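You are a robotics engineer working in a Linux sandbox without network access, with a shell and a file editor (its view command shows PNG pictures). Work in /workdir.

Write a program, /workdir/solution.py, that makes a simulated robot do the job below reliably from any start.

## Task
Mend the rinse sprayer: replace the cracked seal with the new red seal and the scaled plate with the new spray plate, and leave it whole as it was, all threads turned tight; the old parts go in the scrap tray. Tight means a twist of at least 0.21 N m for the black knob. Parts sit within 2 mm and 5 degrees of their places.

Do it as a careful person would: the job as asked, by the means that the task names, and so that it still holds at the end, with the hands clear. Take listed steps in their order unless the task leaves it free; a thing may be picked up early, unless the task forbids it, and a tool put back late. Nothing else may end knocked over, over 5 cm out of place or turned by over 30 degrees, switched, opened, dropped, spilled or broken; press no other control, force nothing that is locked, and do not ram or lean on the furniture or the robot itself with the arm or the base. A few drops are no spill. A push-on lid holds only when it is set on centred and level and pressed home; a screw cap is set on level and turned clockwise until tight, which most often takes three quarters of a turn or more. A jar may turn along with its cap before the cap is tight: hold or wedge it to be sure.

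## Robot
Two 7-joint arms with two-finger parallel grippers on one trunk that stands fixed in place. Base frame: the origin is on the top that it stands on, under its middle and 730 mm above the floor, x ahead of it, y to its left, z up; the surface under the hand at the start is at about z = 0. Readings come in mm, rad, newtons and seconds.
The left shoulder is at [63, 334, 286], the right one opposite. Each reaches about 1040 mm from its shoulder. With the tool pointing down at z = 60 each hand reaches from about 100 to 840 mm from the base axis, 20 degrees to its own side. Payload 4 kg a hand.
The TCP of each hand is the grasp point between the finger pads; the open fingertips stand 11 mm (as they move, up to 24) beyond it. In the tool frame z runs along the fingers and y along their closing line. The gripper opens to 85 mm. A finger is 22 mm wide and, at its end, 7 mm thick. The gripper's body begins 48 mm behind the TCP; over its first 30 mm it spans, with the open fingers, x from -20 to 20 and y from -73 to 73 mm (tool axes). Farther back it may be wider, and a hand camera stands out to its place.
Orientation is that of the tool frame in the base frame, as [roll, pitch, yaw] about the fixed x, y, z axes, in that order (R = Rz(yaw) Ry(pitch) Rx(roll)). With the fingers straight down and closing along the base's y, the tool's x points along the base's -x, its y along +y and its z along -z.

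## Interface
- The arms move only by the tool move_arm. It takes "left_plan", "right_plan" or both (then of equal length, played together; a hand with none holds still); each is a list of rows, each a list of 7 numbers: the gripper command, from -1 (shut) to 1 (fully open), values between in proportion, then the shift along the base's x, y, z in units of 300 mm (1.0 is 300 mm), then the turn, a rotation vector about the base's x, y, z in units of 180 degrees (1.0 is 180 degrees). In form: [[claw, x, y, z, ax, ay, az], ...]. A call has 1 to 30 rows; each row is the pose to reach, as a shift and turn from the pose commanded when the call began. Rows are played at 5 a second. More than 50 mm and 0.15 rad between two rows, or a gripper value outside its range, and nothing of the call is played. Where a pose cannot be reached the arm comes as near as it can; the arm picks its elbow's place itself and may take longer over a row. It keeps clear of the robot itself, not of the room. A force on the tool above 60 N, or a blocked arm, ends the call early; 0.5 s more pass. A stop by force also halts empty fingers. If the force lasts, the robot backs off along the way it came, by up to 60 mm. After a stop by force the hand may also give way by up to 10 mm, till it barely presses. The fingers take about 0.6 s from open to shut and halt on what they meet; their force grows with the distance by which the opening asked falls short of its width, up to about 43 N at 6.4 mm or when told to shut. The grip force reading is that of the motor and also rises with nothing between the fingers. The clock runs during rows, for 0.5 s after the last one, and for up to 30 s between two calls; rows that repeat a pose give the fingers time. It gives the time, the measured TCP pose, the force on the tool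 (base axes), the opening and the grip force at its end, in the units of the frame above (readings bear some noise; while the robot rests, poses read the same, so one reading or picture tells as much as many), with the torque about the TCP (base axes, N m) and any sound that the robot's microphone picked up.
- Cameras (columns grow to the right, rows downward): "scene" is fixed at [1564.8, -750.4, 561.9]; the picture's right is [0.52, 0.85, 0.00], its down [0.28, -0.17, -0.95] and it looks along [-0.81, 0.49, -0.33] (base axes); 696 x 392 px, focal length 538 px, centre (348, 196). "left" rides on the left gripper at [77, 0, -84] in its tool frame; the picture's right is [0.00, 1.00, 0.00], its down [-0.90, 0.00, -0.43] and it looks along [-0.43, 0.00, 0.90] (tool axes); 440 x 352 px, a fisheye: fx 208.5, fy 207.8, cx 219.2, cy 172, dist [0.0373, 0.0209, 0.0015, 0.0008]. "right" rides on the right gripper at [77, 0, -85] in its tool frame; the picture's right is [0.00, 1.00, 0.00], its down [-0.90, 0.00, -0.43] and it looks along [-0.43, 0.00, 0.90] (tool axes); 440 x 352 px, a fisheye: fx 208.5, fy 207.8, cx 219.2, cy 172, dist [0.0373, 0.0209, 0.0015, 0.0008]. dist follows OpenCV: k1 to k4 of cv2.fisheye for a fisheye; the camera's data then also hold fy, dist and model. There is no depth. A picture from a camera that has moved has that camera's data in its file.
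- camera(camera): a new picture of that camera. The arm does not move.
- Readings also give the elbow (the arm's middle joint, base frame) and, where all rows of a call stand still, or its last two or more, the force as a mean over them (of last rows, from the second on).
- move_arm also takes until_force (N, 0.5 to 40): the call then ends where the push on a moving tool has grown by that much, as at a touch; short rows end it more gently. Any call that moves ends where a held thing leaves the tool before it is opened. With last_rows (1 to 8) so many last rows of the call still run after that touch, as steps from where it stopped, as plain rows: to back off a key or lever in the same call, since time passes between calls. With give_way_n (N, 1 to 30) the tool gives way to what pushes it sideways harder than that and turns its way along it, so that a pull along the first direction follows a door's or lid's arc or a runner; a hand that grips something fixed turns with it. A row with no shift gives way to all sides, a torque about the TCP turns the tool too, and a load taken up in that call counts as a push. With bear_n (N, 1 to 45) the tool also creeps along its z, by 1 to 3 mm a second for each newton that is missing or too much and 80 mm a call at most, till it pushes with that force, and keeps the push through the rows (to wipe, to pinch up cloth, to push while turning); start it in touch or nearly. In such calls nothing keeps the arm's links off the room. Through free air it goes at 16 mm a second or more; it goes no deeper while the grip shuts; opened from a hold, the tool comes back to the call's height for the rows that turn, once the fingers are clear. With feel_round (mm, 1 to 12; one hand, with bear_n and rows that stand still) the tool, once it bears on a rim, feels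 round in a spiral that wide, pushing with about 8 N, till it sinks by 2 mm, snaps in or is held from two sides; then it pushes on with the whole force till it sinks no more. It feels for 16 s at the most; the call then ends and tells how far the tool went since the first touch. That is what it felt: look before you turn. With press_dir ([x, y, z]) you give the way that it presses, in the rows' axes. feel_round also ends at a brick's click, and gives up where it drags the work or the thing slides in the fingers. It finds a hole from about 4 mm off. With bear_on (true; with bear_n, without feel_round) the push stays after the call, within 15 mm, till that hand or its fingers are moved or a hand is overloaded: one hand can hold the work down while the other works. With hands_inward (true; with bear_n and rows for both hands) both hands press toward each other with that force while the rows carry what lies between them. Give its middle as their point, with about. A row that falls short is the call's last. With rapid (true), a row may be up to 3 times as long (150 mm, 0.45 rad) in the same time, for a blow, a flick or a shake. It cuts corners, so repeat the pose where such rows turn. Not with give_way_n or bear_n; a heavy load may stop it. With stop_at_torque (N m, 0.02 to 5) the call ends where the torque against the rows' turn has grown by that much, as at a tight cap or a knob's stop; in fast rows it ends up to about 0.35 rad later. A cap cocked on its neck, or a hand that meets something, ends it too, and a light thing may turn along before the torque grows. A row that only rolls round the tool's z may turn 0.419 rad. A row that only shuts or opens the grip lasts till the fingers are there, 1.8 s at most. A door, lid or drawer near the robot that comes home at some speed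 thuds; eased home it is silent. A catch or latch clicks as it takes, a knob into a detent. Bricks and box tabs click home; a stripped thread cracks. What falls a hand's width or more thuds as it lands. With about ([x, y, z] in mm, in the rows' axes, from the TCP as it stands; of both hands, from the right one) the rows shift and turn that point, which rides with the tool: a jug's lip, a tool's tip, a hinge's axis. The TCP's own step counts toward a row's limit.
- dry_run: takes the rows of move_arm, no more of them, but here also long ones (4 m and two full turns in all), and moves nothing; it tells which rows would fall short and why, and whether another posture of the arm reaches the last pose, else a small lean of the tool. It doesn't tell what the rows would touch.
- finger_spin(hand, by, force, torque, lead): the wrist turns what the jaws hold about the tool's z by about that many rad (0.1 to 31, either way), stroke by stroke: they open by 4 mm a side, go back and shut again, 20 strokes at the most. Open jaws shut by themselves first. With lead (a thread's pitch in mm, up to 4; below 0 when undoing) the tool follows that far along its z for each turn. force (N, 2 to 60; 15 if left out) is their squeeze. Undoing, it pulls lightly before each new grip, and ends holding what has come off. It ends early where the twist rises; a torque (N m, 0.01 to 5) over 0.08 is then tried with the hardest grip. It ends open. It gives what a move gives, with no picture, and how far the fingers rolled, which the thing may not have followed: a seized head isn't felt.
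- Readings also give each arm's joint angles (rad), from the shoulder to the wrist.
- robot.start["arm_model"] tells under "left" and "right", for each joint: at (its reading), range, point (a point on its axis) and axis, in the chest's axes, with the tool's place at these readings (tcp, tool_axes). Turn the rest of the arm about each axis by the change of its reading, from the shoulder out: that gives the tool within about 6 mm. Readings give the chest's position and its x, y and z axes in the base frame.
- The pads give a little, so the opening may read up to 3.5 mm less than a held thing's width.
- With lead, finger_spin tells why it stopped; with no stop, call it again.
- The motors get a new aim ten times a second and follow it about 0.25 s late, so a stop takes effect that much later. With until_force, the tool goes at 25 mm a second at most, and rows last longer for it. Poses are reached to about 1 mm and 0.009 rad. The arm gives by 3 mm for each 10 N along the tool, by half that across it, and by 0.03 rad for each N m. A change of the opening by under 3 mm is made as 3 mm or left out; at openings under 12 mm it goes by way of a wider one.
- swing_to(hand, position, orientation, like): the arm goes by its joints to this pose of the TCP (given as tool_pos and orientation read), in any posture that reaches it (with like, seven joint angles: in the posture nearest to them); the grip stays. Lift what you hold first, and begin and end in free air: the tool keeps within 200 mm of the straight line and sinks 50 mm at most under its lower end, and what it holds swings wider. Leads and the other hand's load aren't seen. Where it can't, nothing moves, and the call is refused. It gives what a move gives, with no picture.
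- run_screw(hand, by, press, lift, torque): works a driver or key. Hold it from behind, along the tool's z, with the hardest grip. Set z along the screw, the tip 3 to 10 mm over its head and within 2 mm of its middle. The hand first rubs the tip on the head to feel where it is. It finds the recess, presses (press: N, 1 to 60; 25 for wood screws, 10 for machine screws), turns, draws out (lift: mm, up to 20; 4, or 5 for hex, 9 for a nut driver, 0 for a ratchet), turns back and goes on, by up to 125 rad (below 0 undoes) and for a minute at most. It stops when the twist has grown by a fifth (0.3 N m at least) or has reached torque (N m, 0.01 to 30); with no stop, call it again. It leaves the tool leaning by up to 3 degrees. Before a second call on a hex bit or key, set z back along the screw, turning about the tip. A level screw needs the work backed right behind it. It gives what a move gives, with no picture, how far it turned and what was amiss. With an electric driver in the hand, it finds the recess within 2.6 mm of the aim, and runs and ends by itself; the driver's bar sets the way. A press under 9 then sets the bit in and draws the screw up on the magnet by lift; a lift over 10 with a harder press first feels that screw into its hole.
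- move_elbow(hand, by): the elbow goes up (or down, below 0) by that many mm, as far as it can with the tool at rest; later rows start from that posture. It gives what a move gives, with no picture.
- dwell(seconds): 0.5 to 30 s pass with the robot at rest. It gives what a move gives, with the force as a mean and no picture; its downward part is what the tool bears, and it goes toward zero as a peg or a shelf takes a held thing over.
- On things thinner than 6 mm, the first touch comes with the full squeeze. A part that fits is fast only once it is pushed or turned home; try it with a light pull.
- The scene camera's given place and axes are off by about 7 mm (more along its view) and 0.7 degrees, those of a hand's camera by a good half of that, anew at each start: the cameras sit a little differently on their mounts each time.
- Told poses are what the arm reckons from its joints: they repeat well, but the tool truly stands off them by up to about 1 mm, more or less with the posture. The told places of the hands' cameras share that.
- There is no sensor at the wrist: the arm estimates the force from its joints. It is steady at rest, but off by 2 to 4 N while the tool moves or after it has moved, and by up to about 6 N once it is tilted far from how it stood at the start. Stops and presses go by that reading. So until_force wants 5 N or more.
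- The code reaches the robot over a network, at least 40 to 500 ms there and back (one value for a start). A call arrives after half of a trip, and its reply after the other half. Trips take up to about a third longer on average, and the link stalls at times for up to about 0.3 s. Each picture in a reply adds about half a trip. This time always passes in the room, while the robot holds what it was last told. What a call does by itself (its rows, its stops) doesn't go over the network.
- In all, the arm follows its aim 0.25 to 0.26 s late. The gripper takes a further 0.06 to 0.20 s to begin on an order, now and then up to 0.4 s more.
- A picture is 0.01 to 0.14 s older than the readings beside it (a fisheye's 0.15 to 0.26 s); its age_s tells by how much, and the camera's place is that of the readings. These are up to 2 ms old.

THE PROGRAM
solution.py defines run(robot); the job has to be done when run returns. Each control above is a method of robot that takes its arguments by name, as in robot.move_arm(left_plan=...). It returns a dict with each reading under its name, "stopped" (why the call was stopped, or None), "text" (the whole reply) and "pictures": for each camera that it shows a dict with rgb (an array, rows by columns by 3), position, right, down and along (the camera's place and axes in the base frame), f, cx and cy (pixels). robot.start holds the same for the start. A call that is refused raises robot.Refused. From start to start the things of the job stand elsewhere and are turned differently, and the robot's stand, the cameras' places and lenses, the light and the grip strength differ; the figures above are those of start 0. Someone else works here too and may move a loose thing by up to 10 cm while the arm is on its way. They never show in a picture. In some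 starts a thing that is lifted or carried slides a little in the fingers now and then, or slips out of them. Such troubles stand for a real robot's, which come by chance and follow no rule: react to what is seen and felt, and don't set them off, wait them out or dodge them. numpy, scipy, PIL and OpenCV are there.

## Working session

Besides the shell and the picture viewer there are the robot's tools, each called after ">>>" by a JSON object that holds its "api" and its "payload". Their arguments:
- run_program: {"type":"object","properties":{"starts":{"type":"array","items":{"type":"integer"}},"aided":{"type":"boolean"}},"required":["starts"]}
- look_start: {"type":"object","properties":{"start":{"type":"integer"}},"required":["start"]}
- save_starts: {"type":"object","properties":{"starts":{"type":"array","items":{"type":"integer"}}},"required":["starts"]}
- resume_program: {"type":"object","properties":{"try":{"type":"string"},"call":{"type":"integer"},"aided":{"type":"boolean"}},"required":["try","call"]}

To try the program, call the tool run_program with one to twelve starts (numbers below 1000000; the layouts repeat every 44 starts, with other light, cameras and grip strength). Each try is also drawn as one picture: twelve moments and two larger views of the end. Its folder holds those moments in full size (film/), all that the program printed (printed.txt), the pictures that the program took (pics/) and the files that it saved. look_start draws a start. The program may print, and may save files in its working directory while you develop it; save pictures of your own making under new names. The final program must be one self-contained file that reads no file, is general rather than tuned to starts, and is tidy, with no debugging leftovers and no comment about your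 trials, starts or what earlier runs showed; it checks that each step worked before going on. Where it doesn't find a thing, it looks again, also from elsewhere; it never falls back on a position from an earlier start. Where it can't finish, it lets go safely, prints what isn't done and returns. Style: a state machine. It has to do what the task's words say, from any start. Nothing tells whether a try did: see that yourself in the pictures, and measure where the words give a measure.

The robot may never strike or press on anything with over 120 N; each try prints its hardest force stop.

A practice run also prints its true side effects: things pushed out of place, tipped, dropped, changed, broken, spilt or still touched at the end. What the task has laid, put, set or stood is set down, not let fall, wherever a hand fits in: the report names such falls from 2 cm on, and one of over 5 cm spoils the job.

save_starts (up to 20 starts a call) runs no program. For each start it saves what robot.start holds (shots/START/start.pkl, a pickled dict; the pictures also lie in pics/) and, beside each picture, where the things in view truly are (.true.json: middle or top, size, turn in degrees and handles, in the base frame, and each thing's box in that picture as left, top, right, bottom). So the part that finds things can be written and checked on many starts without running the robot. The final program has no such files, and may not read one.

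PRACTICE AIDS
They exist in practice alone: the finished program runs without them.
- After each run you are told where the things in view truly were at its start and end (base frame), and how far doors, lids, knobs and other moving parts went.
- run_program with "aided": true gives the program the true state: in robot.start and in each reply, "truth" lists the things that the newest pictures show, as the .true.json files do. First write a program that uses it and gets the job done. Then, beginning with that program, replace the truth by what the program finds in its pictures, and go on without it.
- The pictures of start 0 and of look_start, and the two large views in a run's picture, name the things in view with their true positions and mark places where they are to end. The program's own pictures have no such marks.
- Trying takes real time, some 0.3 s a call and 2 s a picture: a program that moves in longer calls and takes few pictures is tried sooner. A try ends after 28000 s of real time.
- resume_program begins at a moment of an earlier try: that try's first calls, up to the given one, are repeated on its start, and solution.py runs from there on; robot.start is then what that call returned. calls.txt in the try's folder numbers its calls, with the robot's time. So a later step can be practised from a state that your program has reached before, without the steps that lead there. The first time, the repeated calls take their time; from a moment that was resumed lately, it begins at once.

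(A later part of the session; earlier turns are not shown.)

View /workdir/v/a.png

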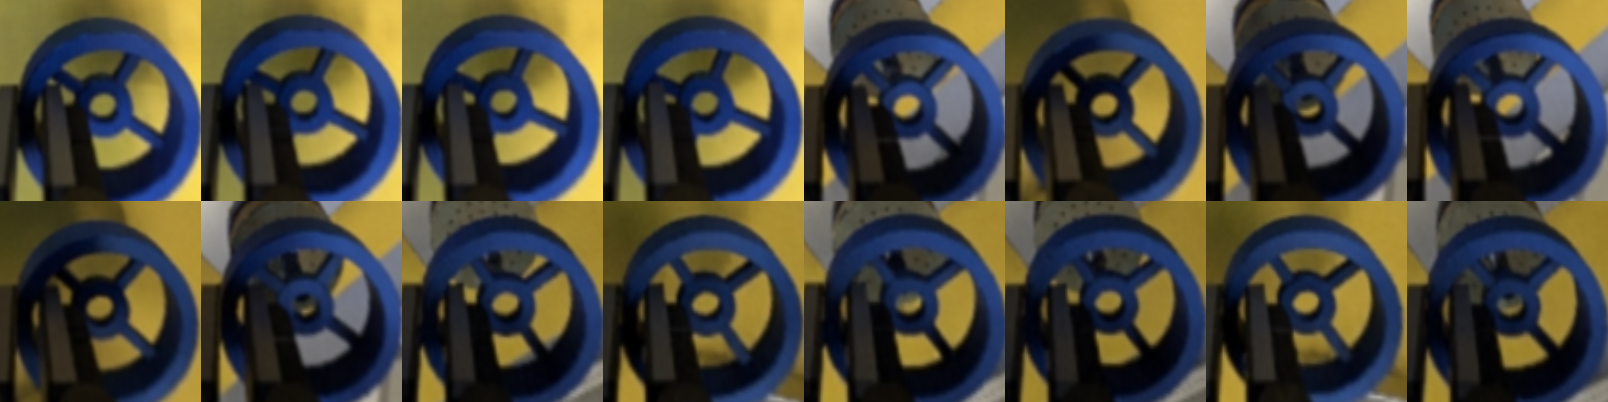

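```bash
cd /workdir && ls && cat mk.sh && cat src/p1_head.py src/p2_view.py
```

```text
__pycache__
an1.py
an2.py
an3.py
an4.py
base.py
clean.py
exp1.py
exp2.py
exp3.py
exp4.py
lay.py
lg.sh
lg2.sh
mk.sh
mont.py
mounts.pkl
old
pics
rc.py
rr.py
runs
sh.py
shots
solution.py
spy.py
src
start0
sub.py
t_ax.py
t_b.py
t_cal.py
t_circ.py
t_col.py
t_find.py
t_plan.py
t_y.py
v
vis0.py
#!/bin/bash
cd /workdir; cat src/p[1-5]*.py > clean.py; if [ "$1" = final ]; then cp clean.py solution.py; else cat clean.py $@ spy.py > solution.py; fi
python3 -c "import ast;ast.parse(open('solution.py').read())"; python3 -m pyflakes clean.py 2>/dev/null; wc -l clean.py; awk 'length>120{print "long",FNR}' clean.py
"""Mends the rinse sprayer.

The knob is unscrewed, the guard ring, the scaled plate and the cracked seal are lifted off the stud,
the old parts are set in the scrap tray, and the new seal, the new plate, the ring and the knob go on
again. Everything is found in pictures just before it is touched, and every step is checked by
picture, grip or touch. Lengths are in mm and angles in rad, in the base frame.
"""
from collections import namedtuple
from dataclasses import dataclass, replace
from enum import Enum
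from typing import Callable

import cv2
import numpy as np
from scipy.optimize import least_squares
from scipy.spatial.transform import Rotation

UP = np.array([0.0, 0.0, 1.0])
QUARTER = np.pi / 2


class Trouble(Exception):
    """A step did not work."""


def unit(angle):
    return np.stack([np.cos(angle), np.sin(angle)], -1)


def bearing(vector):
    return np.arctan2(vector[..., 1], vector[..., 0])


def wrap(angle, period=2 * np.pi):
    return (angle + period / 2) % period - period / 2


def norm(vector):
    return np.linalg.norm(vector, axis=-1)


def at_height(xy, z):
    xy = np.asarray(xy, float)
    return np.concatenate([xy, np.broadcast_to(z, xy.shape[:-1])[..., None]], -1)


def grid(centre, half, step):
    """A square of places round a centre; x runs along the columns."""
    span = step * np.arange(-np.ceil(half / step), np.ceil(half / step) + 1)
    return np.stack(np.meshgrid(centre[0] + span, centre[1] + span), -1)


@dataclass
class Box:
    """A rectangle that lies level."""
    centre: np.ndarray
    yaw: float
    size: tuple

    @property
    def axes(self):
        return unit(np.array([self.yaw, self.yaw + QUARTER]))

    def local(self, xy):
        return (xy - self.centre) @ self.axes.T

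    def world(self, xy):
        return self.centre + np.asarray(xy) @ self.axes

    def outside(self, xy):
        """Distance from the outline, negative within it."""
        over = np.abs(self.local(xy)) - np.array(self.size) / 2
        return norm(np.maximum(over, 0)) + np.minimum(over.max(-1), 0)


# ---------------------------------------------------------------- the things

BOARD_SIZE, BOARD_TOP, BOARD_RGB = (920, 350), 8, (185, 160, 75)
TRAY_SIZE, TRAY_FLOOR, TRAY_RIM = (170, 130), 12, 33
FOOT_SIZE, FOOT_TOP = (150, 120), 22
STUD_TOP = 161
PITCH = 1.25        # of the knob's thread
THREAD = 7.5        # how far the knob travels on it
TIGHT = 0.35        # N m; well over the 0.21 asked, as the arm only estimates the twist

# Red over green, green over blue and brightness, with the light judged by the board.
Colour = namedtuple("Colour", "red yellow light")


@dataclass(frozen=True)
class Part:
    """A round part, and how the fingers take it."""
    name: str
    radius: float
    height: float
    seat: float       # height of its underside on the sprayer
    face: tuple       # radii between which its colour shows from above
    looks: Callable   # whether a Colour can be its own
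    tips: float       # height of the fingertips over its underside
    opening: float    # of the fingers as they come and go
    squeeze: float    # the opening asked to hold it
    width: tuple      # range of the opening read while it is held
    aside: float = 0  # of its middle from the TCP, along the closing line

    @property
    def release(self):
        """The opening that lets it go."""
        return min(self.opening, 58)


KNOB = Part("black knob", 13.3, 25, 140, (6, 11),
            lambda c: c.light < 0.7 and abs(c.red) < 0.08 and -0.17 < c.yellow < 0.15,
            tips=10.5, opening=44, squeeze=0, width=(24, 31))
RING = Part("blue guard ring", 29.3, 12, 135, (24.5, 28),
            lambda c: c.red + c.yellow < -0.2,
            tips=5.5, opening=17, squeeze=0, width=(5, 12), aside=24.6)
OLD_PLATE = Part("scaled plate", 26, 12, 123, (19, 24),
                 lambda c: c.light > 0.6 and c.red < 0.08 and 0.015 < c.yellow < 0.18,
                 tips=2, opening=64, squeeze=0, width=(48, 55))
OLD_SEAL = Part("cracked seal", 26, 10, 113, (19, 24),
                lambda c: c.light < 0.62 and 0.055 < c.red < 0.2 and c.yellow < 0.15,
                tips=1.5, opening=64, squeeze=30, width=(31.2, 55))
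NEW_SEAL = Part("red seal", 26, 10, 113, (19, 24),
                lambda c: c.red > 0.2,
                tips=1.5, opening=64, squeeze=44, width=(42, 55))
NEW_PLATE = Part("spray plate", 26, 12, 123, (19, 24),
                 lambda c: -0.07 < c.red < 0.055 and c.yellow < 0.035,
                 tips=2, opening=64, squeeze=0, width=(48, 55))


# ---------------------------------------------------------------- seeing

class View:
    """A picture, its colour maps and its camera; mount is the correction of the camera's told pose."""

    def __init__(self, picture, mount=np.zeros(6)):
        self.picture = picture
        self.fisheye = picture.get("model") == "fisheye"
        left, _, right = np.linalg.svd([picture["right"], picture["down"], picture["along"]])
        self.told_axes = left @ right
        self.remount(mount)

        self.rgb = cv2.GaussianBlur(picture["rgb"].astype(np.float32), (0, 0), 0.6)
        r, g, b = cv2.split(self.rgb)
        self.tone = np.log(self.rgb + 20)
        self.yellow = (np.minimum(r, g) - b) / (np.maximum(r, g) + 8)
        self.blue = (b - r) / (np.maximum(b, r) + 12)

        self.free = np.ones_like(r)  # of the fingers and the lens's dark rim
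        if self.fisheye:
            rows, columns = np.indices(r.shape)
            off_centre = np.abs(columns - picture["cx"])
            self.free[rows > np.interp(off_centre, [90, 200], [192, 250])] = 0
            self.free[np.hypot(off_centre, rows - picture["cy"]) > 232] = 0
        self.board = np.clip(16 * (self.yellow - 0.31), -1, 1) * self.free  # 1 on it, -1 off it, 0 unseen
        lit = self.rgb[self.board > 0.8]
        self.gain = BOARD_RGB / np.median(lit, 0) if len(lit) > 500 else np.ones(3)

    def remount(self, mount):
        self.place = self.picture["position"] + mount[:3] @ self.told_axes
        self.axes = Rotation.from_rotvec(mount[3:]).as_matrix() @ self.told_axes

    def _bend(self, angle):
        k1, k2, k3, k4 = self.picture["dist"]
        square = angle ** 2
        return angle * (1 + square * (k1 + square * (k2 + square * (k3 + square * k4))))

    def pixels(self, points):
        lens = self.picture
        seen = (points - self.place) @ self.axes.T
        if self.fisheye:
            off_axis = norm(seen[..., :2]) + 1e-9
            scale = self._bend(np.arctan2(off_axis, seen[..., 2])) / off_axis
        else:
            scale = 1 / np.maximum(seen[..., 2], 1e-3)
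        focal = [lens["f"], lens.get("fy", lens["f"])]
        return seen[..., :2] * scale[..., None] * focal + [lens["cx"], lens["cy"]]

    def on_level(self, pixels, z):
        """Where the rays of a hand camera's pixels meet the height z."""
        lens = self.picture
        flat = (pixels - [lens["cx"], lens["cy"]]) / [lens["f"], lens["fy"]]
        bent = norm(flat) + 1e-9
        table = np.linspace(0, 1.4, 300)
        angle = np.interp(bent, self._bend(table), table)
        rays = at_height(flat * (np.sin(angle) / bent)[..., None], np.cos(angle)) @ self.axes
        return self.place[:2] + rays[..., :2] * ((z - self.place[2]) / rays[..., 2])[..., None]

    def sight_line(self, xy, z, other_z):
        """Where the line of sight to a place at the height z passes another height."""
        return xy + (self.place[:2] - xy) * (other_z - z) / (self.place[2] - z)

    def sample(self, image, places, z):
        """Values of an image at a two-dimensional array of places; zero outside the picture."""
        pixels = np.clip(self.pixels(at_height(places, z)), -1e4, 1e4).astype(np.float32)
        return cv2.remap(image, pixels[..., 0], pixels[..., 1], cv2.INTER_LINEAR)

    def colour(self, part, centre, arc=np.pi):
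        """The colour where a part's face would be, over an arc to both sides of the camera's direction."""
        angles = bearing(self.place - centre) + np.linspace(-arc, arc, 36)
        places = centre[:2] + np.linspace(*part.face, 4)[:, None, None] * unit(angles)
        r, g, b = np.median(self.sample(self.rgb, places, centre[2] + part.height), (0, 1)) * self.gain
        return Colour((r - g) / (r + g + 20), (g - b) / (g + b + 20), g / BOARD_RGB[1])

    def shows(self, part, centre, arc=np.pi):
        return part.looks(self.colour(part, centre, arc))

    def edges(self, image, points, normals, reach):
        """Along each normal, the offset of the steepest fall of the image, and that fall."""
        offsets = np.linspace(-reach - 1.5, reach + 1.5, 49)
        profile = self.sample(image, points[:, None, :2] + offsets[:, None] * normals[:, None], points[:, 2:])
        span = max(1, round(1.2 / (offsets[1] - offsets[0])))
        fall = profile[:, :-2 * span] - profile[:, 2 * span:]
        fall = norm(fall) if fall.ndim == 3 else fall
        offsets = offsets[span:-span]
        peak = offsets[fall.argmax(1)]
        crest = np.maximum(fall - 0.6 * fall.max(1, keepdims=True), 0) + 1e-9
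        crest *= np.abs(offsets - peak[:, None]) < 2
        return crest @ offsets / crest.sum(1), fall.max(1)


def correlate(values, stencil):
    return cv2.filter2D(values.astype(np.float32), -1, stencil.astype(np.float32), borderType=cv2.BORDER_CONSTANT)


def contrast(values, inner, outer):
    """At each place, how much higher the values are under one stencil than under another."""
    return correlate(values, inner / inner.sum() - outer / outer.sum())


def best_box(places, values, size, allowed):
    """The rectangle of a given size in which values of 1 stand out most from values of -1, and how clearly."""
    stencil = grid((0, 0), np.hypot(*size) / 2 + 25, places[0, 1, 0] - places[0, 0, 0])
    best, best_score = None, 0
    for yaw in np.radians(np.arange(0, 180, 3)):
        gap = Box(np.zeros(2), yaw, size).outside(stencil)
        score = contrast(values, (gap < 0) & (gap > -30), (gap > 0) & (gap < 25)) / 2 * allowed
        if score.max() > best_score:
            best, best_score = Box(places.reshape(-1, 2)[score.argmax()], yaw, size), score.max()
    return best, best_score


def circles(view, places, z, radius):
    """At each place, the share of a circle round it that edges in the picture follow."""
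    down, right = np.gradient(cv2.GaussianBlur(view.sample(view.tone, places, z), (0, 0), 0.7), axis=(0, 1))
    slope = right + 1j * down
    direction = (slope ** 2).sum(-1) / ((np.abs(slope) ** 2).sum(-1) + 0.04 ** 2)
    direction *= cv2.erode(view.sample(view.free, places, z), np.ones((5, 5))) > 0.99
    stencil = grid((0, 0), radius + 4, places[0, 1, 0] - places[0, 0, 0])
    weights = np.exp(-((norm(stencil) - radius) / 2) ** 2)
    wanted = weights / weights.sum() * np.exp(2j * bearing(stencil))
    return correlate(direction.real, wanted.real) + correlate(direction.imag, wanted.imag)


@dataclass
class Outline:
    """A shape fitted to edges: its pose, the share of edges that agree, and their pixels."""
    centre: np.ndarray
    yaw: float
    growth: float
    support: float
    pixels: np.ndarray
    heights: np.ndarray


def fit_outline(view, image, shape, centre, yaw, reach):
    """Moves a shape onto the edges of an image. shape(centre, yaw) gives its points and their normals."""
    pose = np.array([*centre, yaw, 0.0])
    for span in (reach, max(reach / 2, 2.5), 2.5, 2):
        points, normals = shape(pose[:2], pose[2])
        points[:, :2] += pose[3] * normals
        offsets, falls = view.edges(image, points, normals, span)
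        lever = points[:, :2] - pose[:2]
        turn = lever[:, 0] * normals[:, 1] - lever[:, 1] * normals[:, 0]
        slopes = np.column_stack([normals, turn, np.ones(len(points))])
        usable = falls > 0.06
        step = np.zeros(4)
        for scale in np.geomspace(span, 0.5, 8):
            weights = usable / (1 + ((offsets - slopes @ step) / scale) ** 2) ** 2
            normal_matrix = slopes.T @ (slopes * weights[:, None]) + np.diag([0.05, 0.05, 1, 0.5])
            step = np.linalg.solve(normal_matrix, slopes.T @ (weights * offsets) - [0, 0, 0, 0.5 * pose[3]])
        pose += step
    pixel = norm(view.place - points.mean(0)) / view.picture["f"]
    agree = usable & (np.abs(offsets - slopes @ step) < max(0.5, 0.7 * pixel))
    found = points + at_height(offsets[:, None] * normals, 0)
    return Outline(pose[:2], pose[2], pose[3], agree.mean(), view.pixels(found[agree]), points[agree, 2])


def fit_part(view, part, centre, reach=4):
    """The silhouette of a part that lies level; centre is the middle of its underside."""
    def shape(middle, _):
        normals = unit(np.linspace(0, 2 * np.pi, 90, endpoint=False))
        rim = middle + part.radius * normals
        wall_hidden = np.sum((view.place[:2] - rim) * normals, 1) < 0
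        return at_height(rim, centre[2] + part.height * wall_hidden), normals
    return fit_outline(view, view.blue if part is RING else view.tone, shape, centre[:2], 0, reach)


def fit_box(view, image, box, z, corner, reach):
    """The sides of a level rectangle, without its corners."""
    def shape(centre, yaw):
        moved, points, normals = Box(centre, yaw, box.size), [], []
        for across in (0, 1):
            for side in (-1, 1):
                line = np.full((24, 2), side * box.size[across] / 2)
                line[:, 1 - across] = np.linspace(-1, 1, 24) * (box.size[1 - across] / 2 - corner)
                points.append(moved.world(line))
                normals.append(np.tile(side * moved.axes[across], (24, 1)))
        return at_height(np.vstack(points), z), np.vstack(normals)
    return fit_outline(view, image, shape, box.centre, box.yaw, reach)


def spoke_yaw(view, centre):
    """The direction of the guard ring's spokes, up to quarter turns."""
    angles = np.radians(np.arange(360))
    places = centre[:2] + np.linspace(16.5, 20.5, 7)[:, None, None] * unit(angles)
    folded = view.sample(view.blue, places, centre[2] + 4).mean(0).reshape(4, 90).mean(0)
    nearby = np.abs(wrap(angles[:90, None] - angles[:90], QUARTER))
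    peak = angles[((nearby < 0.13) @ folded).argmax()]
    offsets = wrap(angles[:90] - peak, QUARTER)
    weights = np.maximum(folded - (folded.max() + np.median(folded)) / 2, 0) * (np.abs(offsets) < 0.25)
    return peak + weights @ offsets / (weights.sum() + 1e-9)


def find_mount(views, foot):
    """The mount that makes views of the whole sprayer agree, and how well they then do, in pixels."""
    guess = np.array([0, 0, 0, 0, 0, 0, *foot.centre, foot.yaw, 0, 0], float)
    for reach in (14, 4):
        seen = []
        for view in views:
            view.remount(guess[:6])
            seen.append((view, fit_part(view, RING, at_height(guess[6:8], RING.seat), reach),
                         fit_box(view, -view.yellow, Box(guess[6:8], guess[8], FOOT_SIZE), FOOT_TOP, 6, reach)))

        def errors(x):
            parts = [x[:3] / 8, x[3:6] / 0.016]
            for view, ring, base in seen:
                view.remount(x[:6])
                per_mm = view.picture["f"] / (view.place[2] - np.array([RING.seat + RING.height, FOOT_TOP]))
                off_ring = norm(view.on_level(ring.pixels, ring.heights) - x[6:8]) - RING.radius
                off_base = Box(x[6:8], x[8], FOOT_SIZE).outside(view.on_level(base.pixels, base.heights))
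                parts += [off_ring * per_mm[0] - x[9], off_base * per_mm[1] - x[10]]
            return np.concatenate(parts)

        fit = least_squares(errors, guess, loss="soft_l1", f_scale=0.4,
                            x_scale=[1, 1, 1, 0.01, 0.01, 0.01, 1, 1, 0.01, 1, 1])
        guess = fit.x
    support = min(min(ring.support, base.support) for _, ring, base in seen)
    return guess[:6], float(np.std(fit.fun)) if support > 0.3 else np.inf
```

```bash
cd /workdir && cat src/p3_bench.py src/p4_arm.py
```

```text
class Bench:
    """What is known of the work place."""

    def __init__(self):
        self.board = self.tray = self.foot = None
        self.leaflet_side = 0
        self.lying = {}  # loose part: the middle of its underside

    def seat(self, part):
        return at_height(self.foot.centre, part.seat)

    def level(self, xy):
        """The height of what bears a part at a place."""
        if self.foot.outside(xy) < 12:
            return FOOT_TOP
        if self.tray.outside(xy) < 0:
            return TRAY_FLOOR
        return BOARD_TOP if self.board.outside(xy) < 12 else 0

    def in_tray(self, part):
        return part in self.lying and self.tray.outside(self.lying[part][:2]) < 4 - part.radius

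    def past_edge(self, xy):
        """How far a place lies beyond the board on the leaflet's side."""
        return self.leaflet_side * self.board.local(xy)[..., 1] - BOARD_SIZE[1] / 2

    def room(self, points, floor, without):
        """Distance of points from all that stands higher than a floor, but for one part."""
        xy, z = points[..., :2], points[..., 2]
        solids = [(norm(xy - self.foot.centre) - 30, STUD_TOP + 5),
                  (Box(self.foot.centre, self.foot.yaw, (110, 20)).outside(xy), 105),
                  (self.foot.outside(xy), FOOT_TOP),
                  (np.abs(self.tray.outside(xy) + 2) - 2, TRAY_RIM),
                  (0.9 * (18 + z / 2 - self.past_edge(xy)), 265)]
        solids += [(norm(xy - centre[:2]) - part.radius, centre[2] + part.height)
                   for part, centre in self.lying.items() if part is not without]
        return np.min([np.maximum(beside, z - top) for beside, top in solids if top > floor + 1], 0)

    def find_board(self, views):
        places = grid((500, 0), 720, 8)
        seen = np.array([view.sample(view.board, places, BOARD_TOP) for view in views])
        board, score = best_box(places, np.where(seen.max(0) > 0, 1, seen.min(0)), BOARD_SIZE, 1)
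        self.board = board if score > 0.35 else None
        return self.board is not None

    def fit_board(self, view):
        """Refines the board from an overview. The leaflet stands on its bright side; the other is the table's edge."""
        edge = fit_box(view, view.board, self.board, BOARD_TOP, 15, 35)
        if edge.support > 0.3:
            self.board = Box(edge.centre, edge.yaw, BOARD_SIZE)
        strip = np.stack(np.meshgrid(np.arange(-400, 401, 10), BOARD_SIZE[1] / 2 + np.arange(40, 101, 10)), -1)
        light = {}
        for side in (-1, 1):
            places = self.board.world(side * strip)
            free = view.sample(view.free, places, 0)
            light[side] = (view.sample(view.rgb[..., 2], places, 0) * free).sum() / (free.sum() + 1)
        self.leaflet_side = max(light, key=light.get)

    def find_sprayer(self, view):
        """Finds the whole sprayer by its guard ring."""
        places, z = grid(self.board.centre, 480, 3), RING.seat + RING.height
        radii = norm(grid((0, 0), 45, 3))
        blue = np.clip(view.sample(view.blue * view.free, places, z), 0, 0.4)
        score = contrast(blue, np.abs(radii - 26) < 3, np.abs(radii - 38) < 5) * (self.board.outside(places) < -30)
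        return score.max() > 0.1 and self.find_foot(view, places.reshape(-1, 2)[score.argmax()], 25)

    def find_box(self, view, size, z, corner, near, radius, other):
        """A rectangle of the given size that hides the board within a radius of a place, and is not the other."""
        places = grid(near, radius + 130, 5)
        covered = -view.sample(view.board, places, z) * (self.board.outside(places) < 0)
        allowed = (norm(places - near) < radius) & (self.board.outside(places) < -30)
        if other:
            allowed &= other.outside(places) > 40
        box, score = best_box(places, covered, size, allowed)
        if score < 0.5:
            return None
        edge = fit_box(view, -view.yellow, box, z, corner, 9)
        return Box(edge.centre, edge.yaw, size) if edge.support > 0.45 and abs(edge.growth) < 3.5 else None

    def find_foot(self, view, near, radius):
        foot = self.find_box(view, FOOT_SIZE, FOOT_TOP, 6, near, radius, self.tray)
        self.foot = foot or self.foot
        return foot is not None

    def find_tray(self, view, near, radius):
        tray = self.find_box(view, TRAY_SIZE, TRAY_RIM, 16, near, radius, self.foot)
        self.tray = tray or self.tray
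        return tray is not None

    def may_lie(self, view, part, xy, z):
        """Whether a circle seen at a place can be this part, and not the sprayer, the leaflet or another part."""
        sight = view.sight_line(xy, z, np.arange(FOOT_TOP, STUD_TOP + 5, 12.0)[:, None])
        return (norm(sight - self.foot.centre).min() > 28
                and np.all(np.abs(self.board.local(xy)) < np.array(BOARD_SIZE) / 2 + (120, 25))
                and all(norm(xy - centre[:2]) > 20 for other, centre in self.lying.items() if other is not part))

    def find_part(self, view, part, near, radius):
        """Finds a loose part within a radius of a place."""
        places, z = grid(near, radius + 40, 2), BOARD_TOP + part.height
        score = circles(view, places, z, part.radius) * (norm(places - near) < radius)
        while score.max() > 0.6:
            xy = places.reshape(-1, 2)[score.argmax()]
            score[norm(places - xy) < 15] = 0
            level = self.level(xy)
            centre = at_height(view.sight_line(xy, z, level + part.height), level)
            if self.may_lie(view, part, xy, z) and view.shows(part, centre):
                self.lying[part] = at_height(fit_part(view, part, centre).centre, level)
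                return True
        return False


# ---------------------------------------------------------------- moving

SAFE = 205                          # height of the TCP at which a held part clears the sprayer
CAMERA = np.array([77.0, 0, -84])   # in the tool frame
WRIST = 309.5                       # behind the TCP
MOST_TURN = 2.2                     # of the heading, from the arm's own direction


@dataclass
class Pose:
    """A pose of the TCP, or an array of them. The camera side faces the heading, and the fingers lean towards it."""
    place: np.ndarray
    heading: float
    lean: float = 0.0

    @property
    def axes(self):
        ahead = at_height(unit(self.heading), 0)
        cos, sin = np.cos(self.lean)[..., None], np.sin(self.lean)[..., None]
        x, z = cos * ahead + sin * UP, sin * ahead - cos * UP
        return np.stack([x, np.cross(z, x), z], -2)

    @property
    def rotation(self):
        return Rotation.from_matrix(self.axes.T)

    @property
    def wrist(self):
        return self.place - WRIST * self.axes[..., 2, :]

    def raised(self, by):
        return replace(self, place=self.place + by * UP)

    def towards(self, other, share):
        return Pose(*(mine + share * (theirs - mine) for mine, theirs in
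                      ((self.place, other.place), (self.heading, other.heading), (self.lean, other.lean))))


def fingertips(opening):
    """How far the fingertips stand beyond the TCP."""
    return np.interp(opening, [0, 28, 50, 58, 85], [24, 23.5, 21, 19.3, 10.8])


def holding_pose(part, centre, heading, lean=0.0, level_at=None):
    """The pose that has a part rest at centre. The part is level in the fingers at the lean level_at."""
    level_at = lean if level_at is None else level_at
    cos, sin = np.cos(level_at), np.sin(level_at)
    ahead, up = 11 * sin, part.tips + 11 * np.abs(sin)
    in_hand = np.stack([-ahead * cos - up * sin, np.full_like(cos, part.aside),
                        up * cos - ahead * sin + fingertips(part.width[0])], -1)
    pose = Pose(centre + part.radius * np.abs(np.sin(lean - level_at))[..., None] * UP, heading, lean)
    return replace(pose, place=pose.place - np.einsum("...i,...ij->...j", in_hand, pose.axes))


def hand_spheres(part, opening):
    """Middles (tool frame) and radii of spheres that cover the hand as it takes or leaves a part."""
    half, tip = opening / 2, fingertips(part.width[0])
    pair = [(7, half + 3.5, tip - 4, 4), (-7, half + 3.5, tip - 4, 4), (7, half + 4, tip - 16, 4.5),
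            (-7, half + 4, tip - 16, 4.5), (0, half + 7, -15, 13), (0, min(half + 25, 56), -38, 16), (0, 53, -65, 23)]
    spheres = pair + [(x, -y, z, radius) for x, y, z, radius in pair]
    spheres += [(0, 0, -65, 23), (40, 0, -95, 25), (*CAMERA, 28)] + [(0, 0, z, 48) for z in (-120, -165, -210)]
    return np.array(spheres)[:, :3], np.array(spheres)[:, 3]


class Arm:
    """One arm with its gripper and camera."""

    def __init__(self, robot, side):
        self.robot, self.side = robot, side
        self.sign = 1 if side == "left" else -1
        self.shoulder = np.array([60.0, 330 * self.sign, 286])
        self.mount = np.zeros(6)
        self.opening = 85
        self.part = None    # what it holds
        self.parked = False
        self.note(robot.start)

    def read(self, name):
        return self.reply[f"{self.side}_{name}"]

    def azimuth(self, xy):
        return bearing(xy[..., :2] - self.shoulder[:2])

    def distance(self, xy):
        return norm(xy[..., :2] - self.shoulder[:2])

    def note(self, reply, goal=None):
        """Takes in a reply. Rows count from the commanded pose: the goal if it was reached, else the measured one."""
        self.reply = reply
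        place, rotation = np.array(self.read("tool_pos"), float), Rotation.from_euler("xyz", self.read("orientation"))
        x, y, _ = rotation.as_matrix().T
        about = self.azimuth(place) - self.sign * self.read("joint angles")[6]
        self.pose = Pose(place, about + wrap(np.arctan2(y[0], -y[1]) - about), np.arcsin(x[2]))
        reached = (goal is not None and not reply["stopped"] and norm(goal.place - place) < 2.5
                   and (goal.rotation * rotation.inv()).magnitude() < 0.05)
        self.aim, self.aim_rotation = (goal, goal.rotation) if reached else (self.pose, rotation)
        return reached

    def play(self, poses, **options):
        """Plays poses as rows; tells whether the last was reached."""
        rows = [[self.opening / 42.5 - 1, *(pose.place - self.aim.place) / 300,
                 *(pose.rotation * self.aim_rotation.inv()).as_rotvec() / np.pi] for pose in poses]
        reply = self.robot.move_arm(**{f"{self.side}_plan": np.array(rows).tolist()}, **options)
        return self.note(reply, poses[-1])

    def check_hold(self):
        if self.part and not self.holds():
            raise Trouble(f"the {self.part.name} is not in the fingers")

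    def holds(self):
        """Whether the fingers have their part; the red seal is held too lightly to be felt."""
        if not self.part.width[0] <= self.read("grip_width") <= self.part.width[1]:
            return False
        if self.part is not NEW_SEAL:
            return True
        middle = self.pose.place + (fingertips(self.part.squeeze) - 2) * self.pose.axes[2] + 4 * UP
        return self.look().shows(self.part, middle, arc=1.0)

    def move(self, goal):
        """Goes along a straight line through free air, easing in and out."""
        self.parked = False
        for _ in range(6):
            start, pace = self.aim, 20 if self.part else 30
            turn = np.hypot(goal.heading - start.heading, goal.lean - start.lean)
            rows = max(norm(goal.place - start.place) / pace, turn / 0.09, 2)
            share = 1 / np.ceil(rows / 28)
            steps = np.linspace(0, 1, int(np.ceil(rows * share)) + 1)[1:]
            poses = [start.towards(goal, share * step ** 2 * (3 - 2 * step)) for step in steps]
            reached = self.play(poses + poses[-1:])
            if reached and share == 1:
                return
            if not reached:
                self.check_hold()
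                if self.reply["stopped"] and "left the tool" not in self.reply["stopped"]:
                    raise Trouble(f"the {self.side} arm was stopped: {self.reply['stopped']}")
        raise Trouble(f"the {self.side} arm falls short of its goal")

    def settle(self):
        """Takes out what is left between the measured and the commanded place."""
        aim, error = self.aim, self.aim.place - self.pose.place
        if norm(error[:2]) > 0.35 and self.play([replace(aim, place=aim.place + error)] * 2):
            self.aim = aim

    def feel(self, goal, force, pace):
        """Creeps towards a goal by pace mm a row; tells whether it met that much force on the way."""
        for _ in range(8):
            start = self.aim
            rows = max(int(np.ceil(norm(goal.place - start.place) / pace)), 1)
            poses = [start.towards(goal, row / rows) for row in range(1, min(rows, 30) + 1)]
            reached = self.play(poses, until_force=force)
            if reached and rows <= 30:
                return False
            if not reached:
                if "left the tool" not in (self.reply["stopped"] or ""):
                    return True
                self.check_hold()
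        return True

    def feel_round(self, force, width):
        """Bears on a rim and feels round for the way in."""
        still = [[self.opening / 42.5 - 1, 0, 0, 0, 0, 0, 0]] * 3
        self.note(self.robot.move_arm(**{f"{self.side}_plan": still}, bear_n=force, feel_round=width))

    def spin(self, by, **options):
        """Turns the knob stroke by stroke; returns how far the fingers rolled."""
        reply = self.robot.finger_spin(hand=self.side, by=by, force=40, lead=float(np.sign(by) * PITCH), **options)
        self.note(reply)
        self.opening = KNOB.squeeze if self.read("grip_width") < KNOB.width[1] else KNOB.opening
        return abs(reply["fingers rolled"])

    def grip(self, opening):
        self.opening = opening
        self.play([self.aim] * 2)

    def look(self):
        return View(self.robot.camera(camera=self.side)["pictures"][self.side], self.mount)

    def within_reach(self, pose):
        """The pose, shifted along the arm's direction as far as the arm needs."""
        span = pose.wrist - self.shoulder
        length = np.clip(norm(span[:2]), 200, np.sqrt(700 ** 2 - span[2] ** 2))
        return replace(pose, place=pose.place + at_height(span[:2] * (length / norm(span[:2]) - 1), 0))

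    def rise(self):
        if self.aim.place[2] < SAFE - 70:
            self.move(self.aim.raised(35))
        if self.aim.place[2] < SAFE - 12:
            self.move(self.within_reach(self.aim.raised(SAFE - self.aim.place[2])))

    def go_over(self, pose):
        """Goes to a pose, or to the safe height above it, over everything on the bench."""
        self.rise()
        self.move(self.within_reach(pose.raised(max(0, SAFE - pose.place[2]))))

    def look_down(self, xy, z=SAFE, turn=0.0, behind=0):
        """Takes a picture from straight above a place, or as near to that as the arm comes."""
        pose = Pose(at_height(xy, z), self.azimuth(xy) + turn, np.clip((self.distance(xy) - 740) / 250, 0, 0.4))
        self.go_over(replace(pose, place=pose.place - at_height(((CAMERA + (behind, 0, 0)) @ pose.axes)[:2], 0)))
        return self.look()

    def park_pose(self):
        place = np.array([300.0, 430 * self.sign, 400])
        return Pose(place, self.azimuth(place))

    def park(self):
        if not self.parked:
            self.rise()
            self.move(self.within_reach(self.aim.raised(max(0, 340 - self.aim.place[2]))))
            self.move(self.park_pose())
            self.parked = True

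    def unfold(self):
        """Parks the arm with its elbow up, whatever its posture was."""
        self.move(self.within_reach(self.aim.raised(max(0, 400 - self.aim.place[2]))))
        pose = self.park_pose()
        try:
            self.note(self.robot.swing_to(hand=self.side, position=pose.place.tolist(),
                                          orientation=pose.rotation.as_euler("xyz").tolist(),
                                          like=[0, 0.3, 0, 1.4, 0, 1.4, 0]))
            self.parked = True
        except self.robot.Refused:
            self.park()


def best_pose(bench, arm, part, centres, costs=0, level_at=None, sector=None):
    """The pose that rests a part at one of the centres with most room and least strain, and that centre.

    With sector, the heading is that direction up to quarter turns.
    """
    spheres, radii = hand_spheres(part, part.release if arm.part else part.opening)
    best, least = None, np.inf
    turns = np.linspace(-MOST_TURN, MOST_TURN, 29)
    headings = arm.azimuth(centres)[:, None] + turns
    if sector is not None:
        headings += wrap(sector - headings, QUARTER)
    turned = np.abs(headings - arm.azimuth(centres)[:, None])
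    for lean in (0, 0.17, 0.3, 0.42, 0.55, 0.68, -0.17, -0.35):
        poses = holding_pose(part, centres[:, None], headings, np.full_like(headings, lean), level_at)
        points = poses.place[..., None, :] + spheres @ poses.axes
        room = (bench.room(points, centres[0, 2], part) - radii).min(-1)
        span = norm(poses.wrist - arm.shoulder)
        cost = (np.reshape(costs, (-1, 1)) + 8 * np.maximum(6 - room, 0) + 0.6 * np.maximum(20 - room, 0)
                + 0.8 * np.maximum(span - 685, 0) + 0.8 * np.maximum(310 - span, 0)
                + 12 * (lean != 0) + 25 * abs(lean) + 2 * turned)
        cost[(room < 0.5) | (span > 715) | (span < 270) | (turned > MOST_TURN + 0.01)] = np.inf
        which = np.unravel_index(cost.argmin(), cost.shape)
        if cost[which] < least:
            best, least = (Pose(poses.place[which], headings[which], lean), centres[which[0]]), cost[which]
    if best is None:
        raise Trouble(f"the {arm.side} hand has no room or reach for the {part.name}")
    return best
```

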